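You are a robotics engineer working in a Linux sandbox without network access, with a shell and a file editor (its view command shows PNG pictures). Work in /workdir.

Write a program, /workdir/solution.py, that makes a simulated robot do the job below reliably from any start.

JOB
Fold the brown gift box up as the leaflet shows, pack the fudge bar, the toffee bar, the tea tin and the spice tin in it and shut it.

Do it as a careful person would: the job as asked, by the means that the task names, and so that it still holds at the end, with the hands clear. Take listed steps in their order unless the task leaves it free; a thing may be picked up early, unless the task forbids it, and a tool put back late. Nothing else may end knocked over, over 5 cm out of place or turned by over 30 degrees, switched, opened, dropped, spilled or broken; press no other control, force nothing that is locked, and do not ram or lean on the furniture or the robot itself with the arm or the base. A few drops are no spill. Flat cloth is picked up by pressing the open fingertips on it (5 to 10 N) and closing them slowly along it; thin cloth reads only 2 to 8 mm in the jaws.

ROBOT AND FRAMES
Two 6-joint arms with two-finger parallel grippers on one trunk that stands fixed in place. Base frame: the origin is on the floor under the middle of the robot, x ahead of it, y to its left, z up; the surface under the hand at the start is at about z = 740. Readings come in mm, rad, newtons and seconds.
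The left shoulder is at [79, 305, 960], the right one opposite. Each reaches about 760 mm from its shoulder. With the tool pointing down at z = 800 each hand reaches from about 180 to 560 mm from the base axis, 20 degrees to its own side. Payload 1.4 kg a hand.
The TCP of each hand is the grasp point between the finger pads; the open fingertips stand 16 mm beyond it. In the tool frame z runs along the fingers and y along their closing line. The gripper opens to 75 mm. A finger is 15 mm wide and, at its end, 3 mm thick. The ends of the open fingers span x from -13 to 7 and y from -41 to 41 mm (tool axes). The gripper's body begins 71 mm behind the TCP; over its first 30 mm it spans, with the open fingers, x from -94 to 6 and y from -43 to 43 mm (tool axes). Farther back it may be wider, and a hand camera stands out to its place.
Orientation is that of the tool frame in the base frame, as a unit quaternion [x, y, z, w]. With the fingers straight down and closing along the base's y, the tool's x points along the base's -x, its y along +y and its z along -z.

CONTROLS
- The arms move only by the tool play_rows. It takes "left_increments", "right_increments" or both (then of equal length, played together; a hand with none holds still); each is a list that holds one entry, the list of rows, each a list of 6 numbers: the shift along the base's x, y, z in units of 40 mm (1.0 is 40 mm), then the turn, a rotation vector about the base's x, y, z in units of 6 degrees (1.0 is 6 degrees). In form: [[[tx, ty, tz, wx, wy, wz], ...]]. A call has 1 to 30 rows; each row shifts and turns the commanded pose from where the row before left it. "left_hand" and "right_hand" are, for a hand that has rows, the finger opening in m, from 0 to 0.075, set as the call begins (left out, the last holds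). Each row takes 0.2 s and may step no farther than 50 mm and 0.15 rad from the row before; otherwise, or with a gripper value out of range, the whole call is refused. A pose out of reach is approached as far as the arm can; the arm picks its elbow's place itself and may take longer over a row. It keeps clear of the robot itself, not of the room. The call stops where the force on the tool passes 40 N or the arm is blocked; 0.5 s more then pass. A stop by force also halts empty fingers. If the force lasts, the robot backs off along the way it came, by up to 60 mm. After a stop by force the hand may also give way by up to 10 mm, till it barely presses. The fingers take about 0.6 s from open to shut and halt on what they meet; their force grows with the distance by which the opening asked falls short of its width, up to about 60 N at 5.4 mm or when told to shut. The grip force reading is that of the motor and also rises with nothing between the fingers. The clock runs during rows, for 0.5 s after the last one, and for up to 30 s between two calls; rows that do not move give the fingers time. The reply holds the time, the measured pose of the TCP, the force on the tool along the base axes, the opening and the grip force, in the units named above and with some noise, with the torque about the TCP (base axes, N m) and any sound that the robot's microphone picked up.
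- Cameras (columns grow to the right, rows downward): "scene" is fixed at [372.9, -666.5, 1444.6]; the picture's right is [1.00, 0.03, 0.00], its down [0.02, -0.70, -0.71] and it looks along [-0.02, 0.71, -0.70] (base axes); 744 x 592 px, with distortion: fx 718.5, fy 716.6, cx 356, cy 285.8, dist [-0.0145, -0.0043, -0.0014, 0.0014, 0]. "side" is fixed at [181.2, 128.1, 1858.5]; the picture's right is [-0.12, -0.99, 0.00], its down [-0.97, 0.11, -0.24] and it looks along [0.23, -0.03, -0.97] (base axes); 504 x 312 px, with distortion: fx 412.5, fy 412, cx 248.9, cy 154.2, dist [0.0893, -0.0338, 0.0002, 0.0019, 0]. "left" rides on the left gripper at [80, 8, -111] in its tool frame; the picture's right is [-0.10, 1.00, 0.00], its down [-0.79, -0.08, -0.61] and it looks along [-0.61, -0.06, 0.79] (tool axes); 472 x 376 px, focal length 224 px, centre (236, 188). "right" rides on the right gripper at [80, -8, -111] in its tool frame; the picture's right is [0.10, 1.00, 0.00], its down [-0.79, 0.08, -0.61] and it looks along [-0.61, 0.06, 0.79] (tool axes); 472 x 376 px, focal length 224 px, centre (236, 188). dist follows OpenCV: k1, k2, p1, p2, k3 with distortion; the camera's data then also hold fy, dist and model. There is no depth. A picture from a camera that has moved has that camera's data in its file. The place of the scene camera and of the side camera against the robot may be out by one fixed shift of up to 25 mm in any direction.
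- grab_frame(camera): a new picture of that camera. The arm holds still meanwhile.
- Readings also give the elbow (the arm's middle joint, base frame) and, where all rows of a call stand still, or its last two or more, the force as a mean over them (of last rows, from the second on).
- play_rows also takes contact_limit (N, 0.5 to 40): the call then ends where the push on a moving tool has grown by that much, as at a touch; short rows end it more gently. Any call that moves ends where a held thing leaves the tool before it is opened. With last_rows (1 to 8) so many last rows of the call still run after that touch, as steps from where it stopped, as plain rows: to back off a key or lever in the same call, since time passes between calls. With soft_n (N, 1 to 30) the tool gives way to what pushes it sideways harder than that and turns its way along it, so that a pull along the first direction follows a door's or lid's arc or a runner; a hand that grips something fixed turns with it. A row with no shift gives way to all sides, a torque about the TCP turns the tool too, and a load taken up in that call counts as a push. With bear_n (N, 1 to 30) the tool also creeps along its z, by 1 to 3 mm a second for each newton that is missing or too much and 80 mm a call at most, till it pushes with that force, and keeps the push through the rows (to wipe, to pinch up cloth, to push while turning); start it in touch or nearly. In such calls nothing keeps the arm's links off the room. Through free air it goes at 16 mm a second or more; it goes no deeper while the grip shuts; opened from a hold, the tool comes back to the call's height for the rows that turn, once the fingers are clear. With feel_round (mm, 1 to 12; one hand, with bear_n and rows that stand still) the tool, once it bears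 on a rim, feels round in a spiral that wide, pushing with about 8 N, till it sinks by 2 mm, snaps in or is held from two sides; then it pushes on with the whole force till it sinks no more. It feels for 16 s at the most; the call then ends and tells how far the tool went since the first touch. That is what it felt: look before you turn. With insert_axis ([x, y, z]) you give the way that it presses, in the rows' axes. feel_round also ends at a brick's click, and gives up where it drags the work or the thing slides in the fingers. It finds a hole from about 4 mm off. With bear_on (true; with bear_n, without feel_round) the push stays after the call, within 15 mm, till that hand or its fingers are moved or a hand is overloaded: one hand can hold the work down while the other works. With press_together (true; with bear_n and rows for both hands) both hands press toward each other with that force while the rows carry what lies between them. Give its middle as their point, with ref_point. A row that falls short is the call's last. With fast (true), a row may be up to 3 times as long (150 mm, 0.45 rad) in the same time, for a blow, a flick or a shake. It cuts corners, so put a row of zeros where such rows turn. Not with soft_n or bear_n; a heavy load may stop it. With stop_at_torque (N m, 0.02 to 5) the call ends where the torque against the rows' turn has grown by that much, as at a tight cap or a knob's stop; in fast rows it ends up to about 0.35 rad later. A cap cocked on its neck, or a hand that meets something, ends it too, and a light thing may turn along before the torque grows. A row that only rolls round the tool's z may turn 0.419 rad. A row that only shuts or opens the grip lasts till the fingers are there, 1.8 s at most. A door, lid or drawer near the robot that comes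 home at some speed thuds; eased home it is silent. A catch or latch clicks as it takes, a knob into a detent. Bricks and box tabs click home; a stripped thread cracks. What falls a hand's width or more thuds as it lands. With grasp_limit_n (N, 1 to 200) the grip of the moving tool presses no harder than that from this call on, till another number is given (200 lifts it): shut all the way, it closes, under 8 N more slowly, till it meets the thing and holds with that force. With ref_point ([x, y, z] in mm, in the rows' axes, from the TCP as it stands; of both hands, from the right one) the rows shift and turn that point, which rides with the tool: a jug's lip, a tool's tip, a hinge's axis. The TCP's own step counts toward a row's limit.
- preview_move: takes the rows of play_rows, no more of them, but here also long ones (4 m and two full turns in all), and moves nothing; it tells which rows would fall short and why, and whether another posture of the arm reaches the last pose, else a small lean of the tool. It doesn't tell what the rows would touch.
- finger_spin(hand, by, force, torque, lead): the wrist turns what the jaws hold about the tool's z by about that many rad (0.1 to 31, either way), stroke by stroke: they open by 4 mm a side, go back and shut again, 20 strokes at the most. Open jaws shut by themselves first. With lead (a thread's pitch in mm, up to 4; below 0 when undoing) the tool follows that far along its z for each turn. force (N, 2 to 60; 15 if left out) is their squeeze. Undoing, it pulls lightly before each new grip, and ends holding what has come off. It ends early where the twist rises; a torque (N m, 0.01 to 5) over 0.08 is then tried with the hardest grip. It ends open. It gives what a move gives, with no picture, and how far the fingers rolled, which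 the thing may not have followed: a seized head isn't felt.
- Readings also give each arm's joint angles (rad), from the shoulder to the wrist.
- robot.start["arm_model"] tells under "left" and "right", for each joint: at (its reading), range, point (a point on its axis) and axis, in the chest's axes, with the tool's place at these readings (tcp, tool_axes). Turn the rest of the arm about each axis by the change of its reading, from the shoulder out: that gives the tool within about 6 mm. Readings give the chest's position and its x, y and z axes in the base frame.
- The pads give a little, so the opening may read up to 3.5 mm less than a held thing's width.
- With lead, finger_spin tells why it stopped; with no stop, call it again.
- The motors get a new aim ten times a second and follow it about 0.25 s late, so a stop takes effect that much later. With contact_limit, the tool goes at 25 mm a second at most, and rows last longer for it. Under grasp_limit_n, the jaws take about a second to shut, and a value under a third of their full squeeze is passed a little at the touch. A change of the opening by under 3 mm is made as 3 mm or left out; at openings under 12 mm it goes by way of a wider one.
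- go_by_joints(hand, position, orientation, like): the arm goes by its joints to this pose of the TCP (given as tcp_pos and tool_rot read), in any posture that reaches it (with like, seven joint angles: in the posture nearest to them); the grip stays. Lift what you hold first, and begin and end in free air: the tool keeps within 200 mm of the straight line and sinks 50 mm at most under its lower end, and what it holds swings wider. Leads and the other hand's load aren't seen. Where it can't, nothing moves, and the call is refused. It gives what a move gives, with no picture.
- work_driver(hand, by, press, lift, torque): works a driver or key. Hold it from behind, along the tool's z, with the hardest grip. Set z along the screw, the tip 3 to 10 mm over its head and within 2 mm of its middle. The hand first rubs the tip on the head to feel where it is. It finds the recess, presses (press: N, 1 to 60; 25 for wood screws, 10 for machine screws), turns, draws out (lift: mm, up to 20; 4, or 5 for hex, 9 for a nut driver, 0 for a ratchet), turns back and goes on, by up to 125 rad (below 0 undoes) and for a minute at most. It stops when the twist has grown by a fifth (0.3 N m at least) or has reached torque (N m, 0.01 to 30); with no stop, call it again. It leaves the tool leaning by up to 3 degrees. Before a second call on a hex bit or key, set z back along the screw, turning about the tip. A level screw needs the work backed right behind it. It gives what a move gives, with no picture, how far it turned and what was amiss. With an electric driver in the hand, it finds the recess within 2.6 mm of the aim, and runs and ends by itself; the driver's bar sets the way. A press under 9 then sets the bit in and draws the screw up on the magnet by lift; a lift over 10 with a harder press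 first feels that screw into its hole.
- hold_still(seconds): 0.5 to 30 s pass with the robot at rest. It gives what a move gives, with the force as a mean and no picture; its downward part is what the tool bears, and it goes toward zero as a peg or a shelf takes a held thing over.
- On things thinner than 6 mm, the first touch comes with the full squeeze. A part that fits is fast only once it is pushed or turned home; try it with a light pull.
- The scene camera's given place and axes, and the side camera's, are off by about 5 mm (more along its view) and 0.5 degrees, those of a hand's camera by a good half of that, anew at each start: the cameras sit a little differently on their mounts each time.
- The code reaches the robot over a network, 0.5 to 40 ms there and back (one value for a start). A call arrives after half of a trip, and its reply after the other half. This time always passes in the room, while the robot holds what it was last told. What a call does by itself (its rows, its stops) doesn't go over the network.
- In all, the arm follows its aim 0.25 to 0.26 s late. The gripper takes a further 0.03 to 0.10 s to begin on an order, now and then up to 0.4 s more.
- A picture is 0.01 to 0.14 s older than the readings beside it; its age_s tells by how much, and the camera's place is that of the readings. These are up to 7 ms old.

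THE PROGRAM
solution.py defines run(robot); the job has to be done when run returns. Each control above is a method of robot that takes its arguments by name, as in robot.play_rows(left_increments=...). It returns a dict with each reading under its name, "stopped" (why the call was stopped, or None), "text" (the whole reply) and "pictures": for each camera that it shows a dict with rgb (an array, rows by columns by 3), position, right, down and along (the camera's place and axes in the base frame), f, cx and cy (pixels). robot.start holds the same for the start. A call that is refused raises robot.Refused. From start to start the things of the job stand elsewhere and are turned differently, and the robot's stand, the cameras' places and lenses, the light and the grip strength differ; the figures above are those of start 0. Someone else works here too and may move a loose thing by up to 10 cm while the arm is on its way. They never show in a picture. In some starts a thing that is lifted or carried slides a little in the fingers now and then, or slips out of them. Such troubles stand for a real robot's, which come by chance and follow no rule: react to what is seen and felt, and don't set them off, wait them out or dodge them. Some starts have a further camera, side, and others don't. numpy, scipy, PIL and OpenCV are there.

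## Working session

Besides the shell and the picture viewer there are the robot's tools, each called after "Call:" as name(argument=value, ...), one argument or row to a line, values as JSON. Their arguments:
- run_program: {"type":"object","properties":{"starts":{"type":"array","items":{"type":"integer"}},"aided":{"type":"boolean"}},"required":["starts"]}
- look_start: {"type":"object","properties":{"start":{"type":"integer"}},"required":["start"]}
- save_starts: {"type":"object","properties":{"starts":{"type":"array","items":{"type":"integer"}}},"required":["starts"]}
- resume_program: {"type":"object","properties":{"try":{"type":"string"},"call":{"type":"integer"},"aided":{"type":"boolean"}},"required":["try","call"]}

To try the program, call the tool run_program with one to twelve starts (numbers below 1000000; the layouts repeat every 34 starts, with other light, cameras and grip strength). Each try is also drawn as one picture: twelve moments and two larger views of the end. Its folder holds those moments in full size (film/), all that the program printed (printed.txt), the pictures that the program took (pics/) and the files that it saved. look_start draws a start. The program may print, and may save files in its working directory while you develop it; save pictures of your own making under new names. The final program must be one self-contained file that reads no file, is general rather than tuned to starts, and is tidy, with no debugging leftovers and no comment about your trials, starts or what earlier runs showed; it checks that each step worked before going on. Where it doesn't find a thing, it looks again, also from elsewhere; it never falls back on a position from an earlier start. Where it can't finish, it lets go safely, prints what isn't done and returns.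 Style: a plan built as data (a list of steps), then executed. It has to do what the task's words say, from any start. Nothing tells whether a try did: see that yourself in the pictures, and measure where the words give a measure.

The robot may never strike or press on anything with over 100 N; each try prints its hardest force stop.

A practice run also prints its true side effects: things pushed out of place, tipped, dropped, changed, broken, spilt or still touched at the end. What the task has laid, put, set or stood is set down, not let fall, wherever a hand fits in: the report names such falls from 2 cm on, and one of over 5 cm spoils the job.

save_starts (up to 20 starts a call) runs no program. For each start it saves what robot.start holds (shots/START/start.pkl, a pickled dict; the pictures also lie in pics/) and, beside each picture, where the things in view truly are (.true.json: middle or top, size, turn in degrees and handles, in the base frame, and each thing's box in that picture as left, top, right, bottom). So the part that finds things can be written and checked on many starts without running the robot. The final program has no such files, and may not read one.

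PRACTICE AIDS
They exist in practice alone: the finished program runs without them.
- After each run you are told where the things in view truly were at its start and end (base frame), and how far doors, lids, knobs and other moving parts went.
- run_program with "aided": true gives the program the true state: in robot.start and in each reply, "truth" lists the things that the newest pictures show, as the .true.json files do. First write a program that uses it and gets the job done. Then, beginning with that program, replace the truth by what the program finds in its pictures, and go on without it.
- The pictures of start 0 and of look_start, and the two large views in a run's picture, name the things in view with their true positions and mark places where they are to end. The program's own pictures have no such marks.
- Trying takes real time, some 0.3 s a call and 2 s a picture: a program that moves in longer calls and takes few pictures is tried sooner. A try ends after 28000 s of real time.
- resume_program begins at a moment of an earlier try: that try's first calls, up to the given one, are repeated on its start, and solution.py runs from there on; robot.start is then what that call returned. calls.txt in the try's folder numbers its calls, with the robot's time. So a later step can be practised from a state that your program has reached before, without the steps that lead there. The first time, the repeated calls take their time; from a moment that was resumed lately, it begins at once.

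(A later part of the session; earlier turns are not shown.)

View /tmp/chk249b.png

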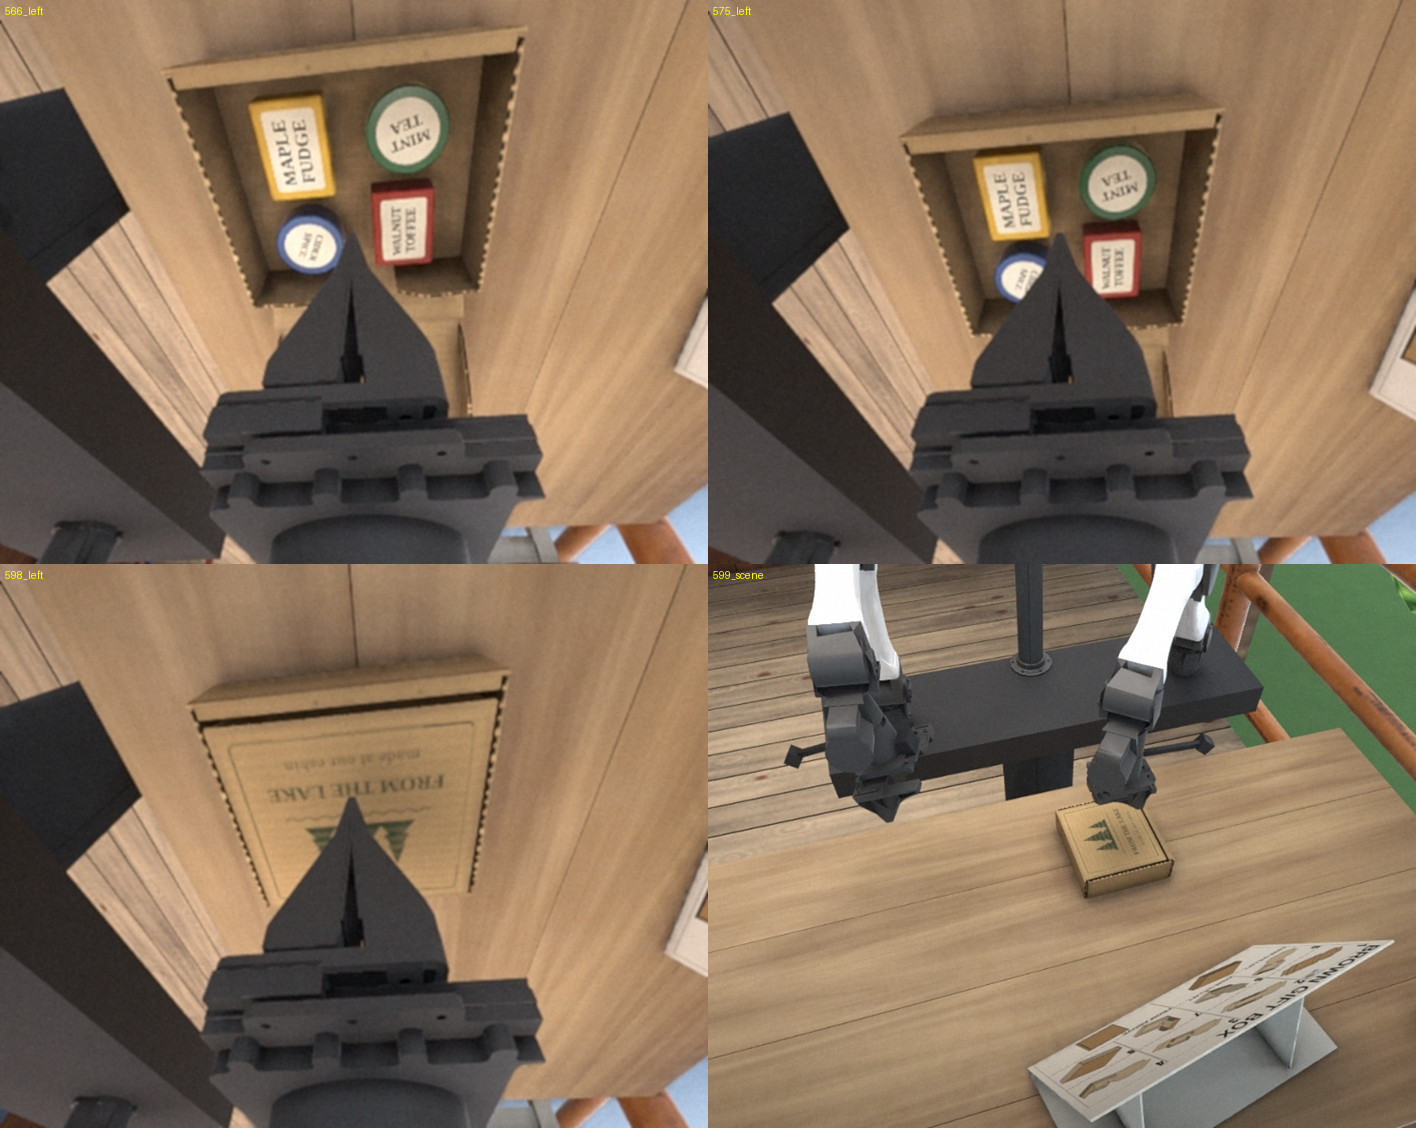

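View /tmp/chk255b.png

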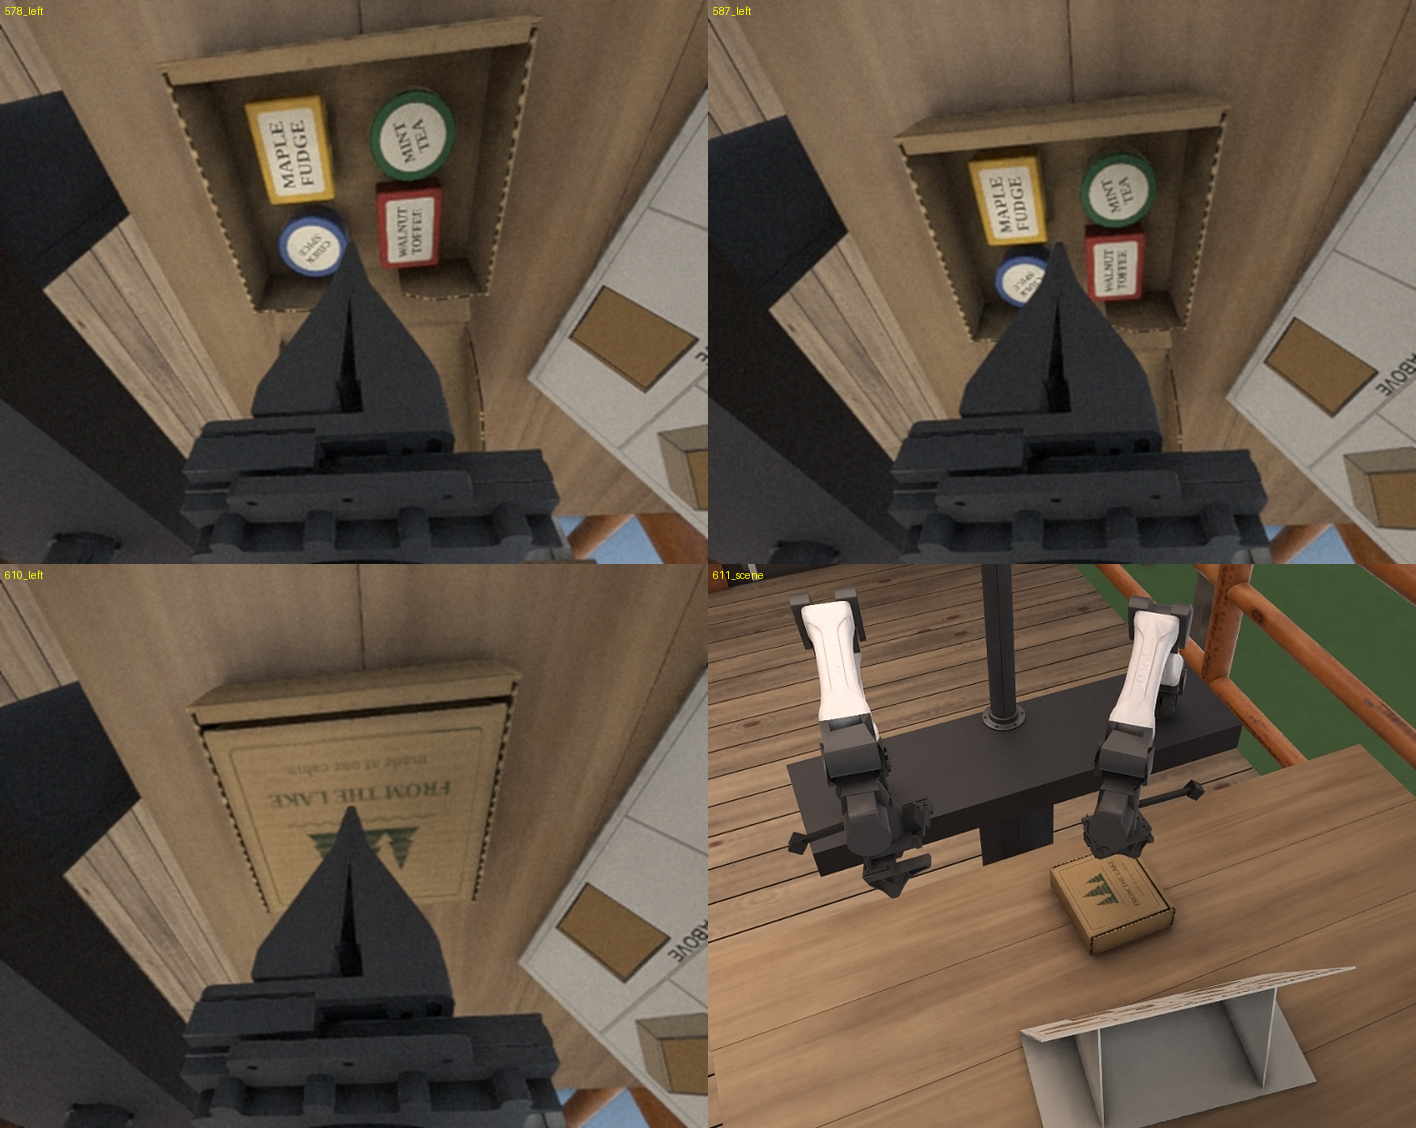

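```bash
cd /workdir && ls | head -80; find . /tmp -iname "*leaf*" -not -path "./runs/*" 2>/dev/null | head -20; ls *.md *.txt 2>/dev/null; grep -n "def raise_back" -A60 solution.py
```

```text
__pycache__
core.py
pics
runs
shots
solution.py
solution_073.py
solution_076.py
solution_080.py
src
start0
tmp
tools
./tmp/leaf.pkl
./tools/leaf.py
1231:    def raise_back(self):
1232-        """Tips the tray onto its back wall, which the table thus folds up, and sets it down where both hands reach it.
1233-
1234-        An ear that hinders the back wall levers the front wall's tabs up, so these are then pressed home again.
1235-        """
1236-        arm, move = self.arm('front'), self.hands.move
1237-        self.doubts = [bends('back wall', 5, 20, 35, 50)]
1238-        self.shift_box(388)
1239-        held = self.grip_tray(20)
1240-
1241-        def tipped(angle, press):
1242-            self.box = self.stand(385, 100 + 1.7 * angle)
1243-            return held(angle, press)
1244-
1245-        move(arm, [tipped(angle, np.interp(angle, (33, 88), (-2, 3))) for angle in range(0, 89, 11)], swing=7, rest=4)
1246-        move(arm, [tipped(angle, 1) for angle in range(77, -1, -11)], swing=7)
1247-        self.box, self.angles['back wall'] = self.stand(385, 30), 32
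1248-        move(arm, held(0, 0))
1249-        move(arm, grip=40, rest=2)
1250-        self.inspect('front', -20, self.doubts)
1251-        self.gauge_lid(self.doubts)
1252-        if self.angles['back wall'] < 27:
1253-            self.press_front()
1254-        require(self.angles['back wall'] > 20, 'the back wall does not stay up')
1255-
1256-    def swing_lid(self):
1257-        """Pushes the lid up and over with one finger; the other one ends behind the back wall, as a brace."""
1258-        arm, holder, move = self.arm('lid'), self.arm('front'), self.hands.move
1259-        crease, rest = self.crease('back wall'), self.angles['back wall']
1260-
1261-        def behind(back, lid, along, tilt, torque=170):
1262-            return way(crease, on_lid(back, lid, along), tilt, shift=35, force=ray(back + lid + 100) * torque / along)
1263-
1264-        corner = on_lid(rest, self.angles['lid'], 148)
1265-        self.hands.travel(holder, way(crease, (-150, 0, 70), 55), height=90, grip=0)
1266-        move(holder, [way(crease, (-150, 0, 52), 55, force=(0, 0, -press)) for press in (0, 12)], step=8)
1267-        self.hands.travel(arm, way(crease, corner + (35, 0, -22), -20, shift=35), height=corner[2] + 75, grip=70)
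1268-        path = [behind(back, 0, 126, np.interp(back, (50, 90), (-30, -45)), 130) for back in range(90, int(rest) + 15, -15)]
1269-        path += [way(crease, corner + (-8, 0, -22), -20, shift=35)]
1270-        move(arm, path[::-1] + [behind(90, lid, along, -45) for lid, along in ((10, 80), (22, 52), (36, 50), (50, 50))], step=18)
1271-        move(holder, [Way(holder.goal.pose), way(crease, (-175, 0, 70), 55), way(crease, (-195, 0, 110), 45)])
1272-        move(arm, behind(90, 65, 50, -45), step=5, rest=1)
1273-        self.angles.update({'back wall': 90, 'lid': 65})
1274-        self.look(holder, [bends('lid', 42, 62) + lid_states(LID_UP[:2])], pinned=True)
1275-        if self.angles['lid'] < 28:
1276-            self.angles['back wall'] = rest
1277-            raise Trouble('the lid has slipped off the finger')
1278-        if self.angles['lid'] < 52:
1279-            move(arm, [behind(90, 30, 50, -45, 0), way(crease, (140, 0, 90), -30, shift=35)], step=15)
1280-            self.angles.update({'back wall': 46, 'lid': 20})
1281-            raise Trouble('a wing does not go in')
1282-
1283-    def tuck_flap(self):
1284-        """Straddles the lid's corner, so that one finger steers the flap in behind the front wall, and presses the lid home."""
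1285-        arm, brace, move, crease = self.arm('front'), self.arm('lid'), self.hands.move, self.crease('back wall')
1286-        lid, self.angles['flap'] = self.angles['lid'], 90
1287-
1288-        def fork(lid, inward, push=0, press=0, rise=0):
1289-            return way(crease, on_lid(90, lid, 148 - inward) + UP * (rise - 3), 22, shift=-18.5, force=(push, 0, -press))
1290-
1291-        def behind(lid, press):
```

```bash
cd /workdir; cat tools/leaf.py | head -40; ls tmp | grep -i "lf\|leaf\|sheet" | head; ls runs | head -5
```

```text
import sys,pickle,json,glob;sys.path[:0]=['/workdir/tools','/workdir']
from core import *
def leaflet(s):return pickle.load(open('/workdir/tmp/leaf.pkl','rb'))[s%34]
if __name__=='__main__':
  if len(sys.argv)<2:print(sorted((int(t['centre'][0]),int(t['centre'][1]),int(t['yaw']),s) for s in range(34) for t in [leaflet(s)])[:12])
  S=pickle.load(open('/workdir/shots/0/start.pkl','rb'));A={n:Arm(n,S) for n in('left','right')}
  for r in sys.argv[1:]:
    t=leaflet(int(r.split('start')[1]));F=inverse(on_table(*t['centre'][:2],t['yaw']+90));out=[]
    for k,(h,aim,j,*_,who) in enumerate(pickle.load(open(f'/workdir/runs/{r}/log.pkl','rb'))['errs']):
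        P,ax,pts=A[h].chain(j);q=place(F,[pts[3],pts[4],*place(P,[TIP,(80,0,-111),(-94,43,-71),(-94,-43,-71)])])
        d=-(q[:,0]+96.5-q[:,2]*96.5/265)*.94;out.append((min(d-(70,70,5,25,0,0)),who,d.round().astype(int).tolist(),int(q[1,2])))
    print(r,*[(int(o[0]),*o[1:]) for o in sorted(out)[:9]],sep='\n')
leaf.pkl
003_start9
004_start32
005_start32
006_start32
007_start32
```

View /workdir/start0/pics/000_side.png

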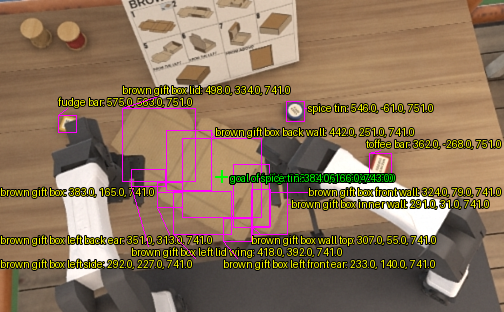

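```bash
cd /workdir; ls src tools; cat tools/build.sh
```

```text
src:
a_base.py
b_see.py
c_look.py
d_fold.py
e_pack.py
f_job.py

tools:
__pycache__
bench.py
build.sh
c.sh
cal1.py
cal2.py
cal3.py
calrun.py
col1.py
col2.py
col3.py
common.py
dev.py
dev_old.py
dry.py
dryall.sh
kp.py
lay.py
le.py
leaf.py
lib0.py
lib1.py
logs.py
lv.py
mont.py
o.sh
offline.py
ov.py
probe.py
q.sh
reach.py
relook.py
s.sh
stub.py
sub.py
t.sh
v.py
vis0.py
vt1.py
vt2.py
cat /workdir/src/*.py > /workdir/core.py
```

```bash
cd /workdir && grep -n "^class \|^def \|    def " solution.py | awk -F'(' '{print $1}' | tr '\n' ';' | sed 's/    def //g'; echo; sed -n 1,150p solution.py
```

```text
17:class Trouble;21:def require;28:def sin;32:def cos;36:def norm;40:def unit;45:def heading;49:def turn;53:def frame;59:def on_table;63:def twist;67:def nudged;72:def inverse;76:def place;80:def place_each;84:def gap;89:def between;110:def way;126:def camera_pose;130:class Arm:;133:__init__;150:assume;156:chain;165:jacobian;169:solve;184:flex;191:true_pose;194:take;203:restart;208:trim;212:tip;215:posture;223:room;232:margin;243:around;248:nearest;252:aloft;262:advance;275:class Hands:;278:__init__;282:take;288:move;314:recover;325:travel;346:def both_ways;350:def cut_blank;383:def panel_poses;391:def sample_rims;413:class Picture:;414:__init__;427:is_brown;431:pixels;438:project;441:shows;444:cast;450:def read_at;454:def silhouette;463:def search_box;483:def trace_outline;515:def match_box;520:state;526:measure;545:def merit;549:def sight_cut_edge;561:def corners_of;567:def patches_of;575:def sight_sweet;587:    errors;607:def is_sound;611:def line_up;618:def sight_fingertips;628:def fit_arms;638:misfits;646:errors;657:class Looking:;660:picture;670:pictures_around;680:find_blank;692:viewpoints;712:circle_blank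;723:calibrate;741:look;750:    best_fit;771:overlook;778:inspect;781:spot_sweets;783:    counts;790:find_sweets;816:def ray;820:def spring_back;825:def width_of;829:def on_lid;834:def bends;838:def lid_states;842:class Folding:;845:site;849:crease;854:stand;858:rim;861:travel;864:park;871:approach;881:pry;888:    stance;891:    stroke;910:pinch;919:    astride;938:choose_hold;940:    margin;953:draw_near;975:drag;982:grip_tray;986:    held;1001:shift_box;1017:gauge;1026:fold_panel;1054:pin;1062:press_over;1069:    against;1072:    reached;1086:sweep_ear;1092:    hinge;1095:    sweep;1100:    outside;1111:square_up;1125:straighten;1135:start_front;1149:roll_front;1154:    scoop;1157:    over;1172:seat_tabs;1192:has_clicked;1195:looks_rolled_in;1199:press_front;1208:lock_front;1224:gauge_lid;1231:raise_back;1241:    tipped;1256:swing_lid;1261:    behind;1283:tuck_flap;1288:    fork;1291:    behind;1306:is_shut;1317:shut_lid;1333:def fits_box;1338:def brushes;1346:class Packing:;1349:obstacles;1355:choose_grip;1370:rake;1389:over;1392:holds;1395:is_packed;1398:resight;1408:hover;1433:carry;1451:is_in_the_way;1457:set_aside;1461:    cost;1472:clear_way;1480:berth;1484:pack;1497:foremost;1507:clear_flap;1522:class Job;1523:__init__;1528:arm;1531:other;1534:let_go;1549:take_stock;1556:execute;1595:def run;
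"""Folds the gift box, packs the four sweets into it and shuts it. Lengths are in mm, angles in degrees."""
from collections import namedtuple
from contextlib import suppress
from itertools import product

import cv2
import numpy as np
from scipy.ndimage import gaussian_filter1d, map_coordinates, maximum_filter1d
from scipy.optimize import least_squares
from scipy.spatial.transform import Rotation

TABLE = 740.0
CARD = 2.7
UP = np.array([0.0, 0.0, 1.0])


class Trouble(Exception):
    """A step did not go as planned."""


def require(condition, complaint):
    if not condition:
        raise Trouble(complaint)


# ---------------------------------------------------------------- geometry

def sin(angle):
    return np.sin(np.radians(angle))


def cos(angle):
    return np.cos(np.radians(angle))


def norm(vector):
    return np.linalg.norm(vector, axis=-1)


def unit(vector):
    vector = np.asarray(vector, float)
    return vector / (norm(vector)[..., None] + 1e-12)


def heading(vector):
    return np.degrees(np.arctan2(vector[1], vector[0]))


def turn(axis, angle):
    return Rotation.from_rotvec(unit(axis) * np.radians(angle)).as_matrix()


def frame(rotation=np.eye(3), origin=(0, 0, 0)):
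    matrix = np.eye(4)
    matrix[:3, :3], matrix[:3, 3] = rotation, origin
    return matrix


def on_table(x, y, yaw):
    return frame(turn(UP, yaw), (x, y, TABLE))


def twist(values):
    return frame(Rotation.from_rotvec(np.radians(values[3:])).as_matrix(), values[:3])


def nudged(pose, values):
    """A pose slid along the table and turned on the spot."""
    return frame(turn(UP, values[2]) @ pose[:3, :3], pose[:3, 3] + (*values[:2], 0))


def inverse(matrix):
    return frame(matrix[:3, :3].T, -matrix[:3, :3].T @ matrix[:3, 3])


def place(matrix, points):
    return np.asarray(points, float) @ matrix[:3, :3].T + matrix[:3, 3]


def place_each(matrices, points):
    return np.einsum('nij,nj->ni', matrices[:, :3, :3], points) + matrices[:, :3, 3]


def gap(first, second):
    """The shift and the rotation vector (rad) that lead from one pose to another."""
    return second[:3, 3] - first[:3, 3], Rotation.from_matrix(second[:3, :3] @ first[:3, :3].T).as_rotvec()


def between(first, second, share):
    shift, spin = gap(first, second)
    return frame(Rotation.from_rotvec(spin * share).as_matrix() @ first[:3, :3], first[:3, 3] + shift * share)


# ---------------------------------------------------------------- arms

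TIP = np.array([-1.0, 0.0, 16.0])
JOINTS = [0, 1, 3, 4, 5, 6]
STIFFNESS = np.array([80.0, 85.0, 85.0, 15.0, 11.0, 11.0]) * 1000      # N mm / rad
FRICTION_LAG = np.radians([0.35, 0.75, 0.55, 0.5, 0.5, 0.4])
BACKLASH = np.radians([0.11, 0, 0, 0, 0, 0])
SAG = np.radians([0.06, 0.06, 0.09, 0.6, 0.4, 0.4]) / 1000                  # rad / N mm
STRAIGHTEST_ELBOW = np.radians(20)
BASE_LEAN = (-0.15, -0.65)
ERROR_SPREAD = np.r_[0.6, 0.8, 0.8, 2.5, 1.5, 2.5, [0.4] * 2, [2.0] * 3, [2.5] * 3, [0.25] * 3]
LINK_WEIGHTS = 9.81 * np.array([1.2, 1.0, 0.45, 0.4, 0.7])

Way = namedtuple('Way', 'pose wrench', defaults=[np.zeros(6)])


def way(site, point, tilt=0, lean=0, shift=0, force=(0, 0, 0), force_shift=0):
    """A pose of the fingertips, and the force they are to give, in a site's axes.

    The jaws close along the site's x and the camera stands toward its y. A tilt points the fingers toward x,
    a lean brings the wrist toward y. The middle of the jaws lies by shift beside the point, the force by force_shift.
    """
    axes = site[:3, :3]
    z = axes @ (cos(lean) * sin(tilt), -sin(lean), -cos(lean) * cos(tilt))
    x = axes @ (sin(lean) * sin(tilt), cos(lean), -sin(lean) * cos(tilt))
    across = axes @ (cos(tilt), 0, sin(tilt))
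    rotation = np.stack([x, np.cross(z, x), z], 1)
    push = axes @ np.asarray(force, float)
    lever = rotation @ TIP + across * (force_shift - shift)
    return Way(frame(rotation, place(site, point) + across * shift - rotation @ TIP), np.r_[push, np.cross(lever, push)])


def camera_pose(data):
    return frame(Rotation.from_matrix(np.stack([data['right'], data['down'], data['along']], 1)).as_matrix(), data['position'])


class Arm:
    """One soft arm: its kinematics, the error of its readings, and the commands that give a pose and a force."""

    def __init__(self, name, start):
        model, chest = start['arm_model'][name], np.array(start['chest position'])
        self.name, self.side = name, 1 if name == 'left' else -1
        self.zero = np.array(model['at'])[JOINTS]
        self.limits = np.array(model['range'])[JOINTS].T
        self.limits[0, 2] = STRAIGHTEST_ELBOW
        self.points = np.array(model['point'])[JOINTS] + chest
        self.axes = unit(np.array(model['axis'])[JOINTS])
        self.tool = frame(Rotation.from_matrix(np.array(model['tool_axes']).T).as_matrix(), model['tcp'] + chest)
        self.base = np.array([*self.points[0, :2], TABLE])
        self.ahead = self.solve(way(on_table(410, 280 * self.side, 90), (0, 0, 60)).pose)
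        self.bias, self.sense, self.sent = np.zeros(6), np.zeros(6), None
        self.assume(np.zeros(len(ERROR_SPREAD)))
        self.take(start)
        self.restart()
        self.camera = inverse(self.read) @ camera_pose(start['pictures'][name])

    def assume(self, errors):
```

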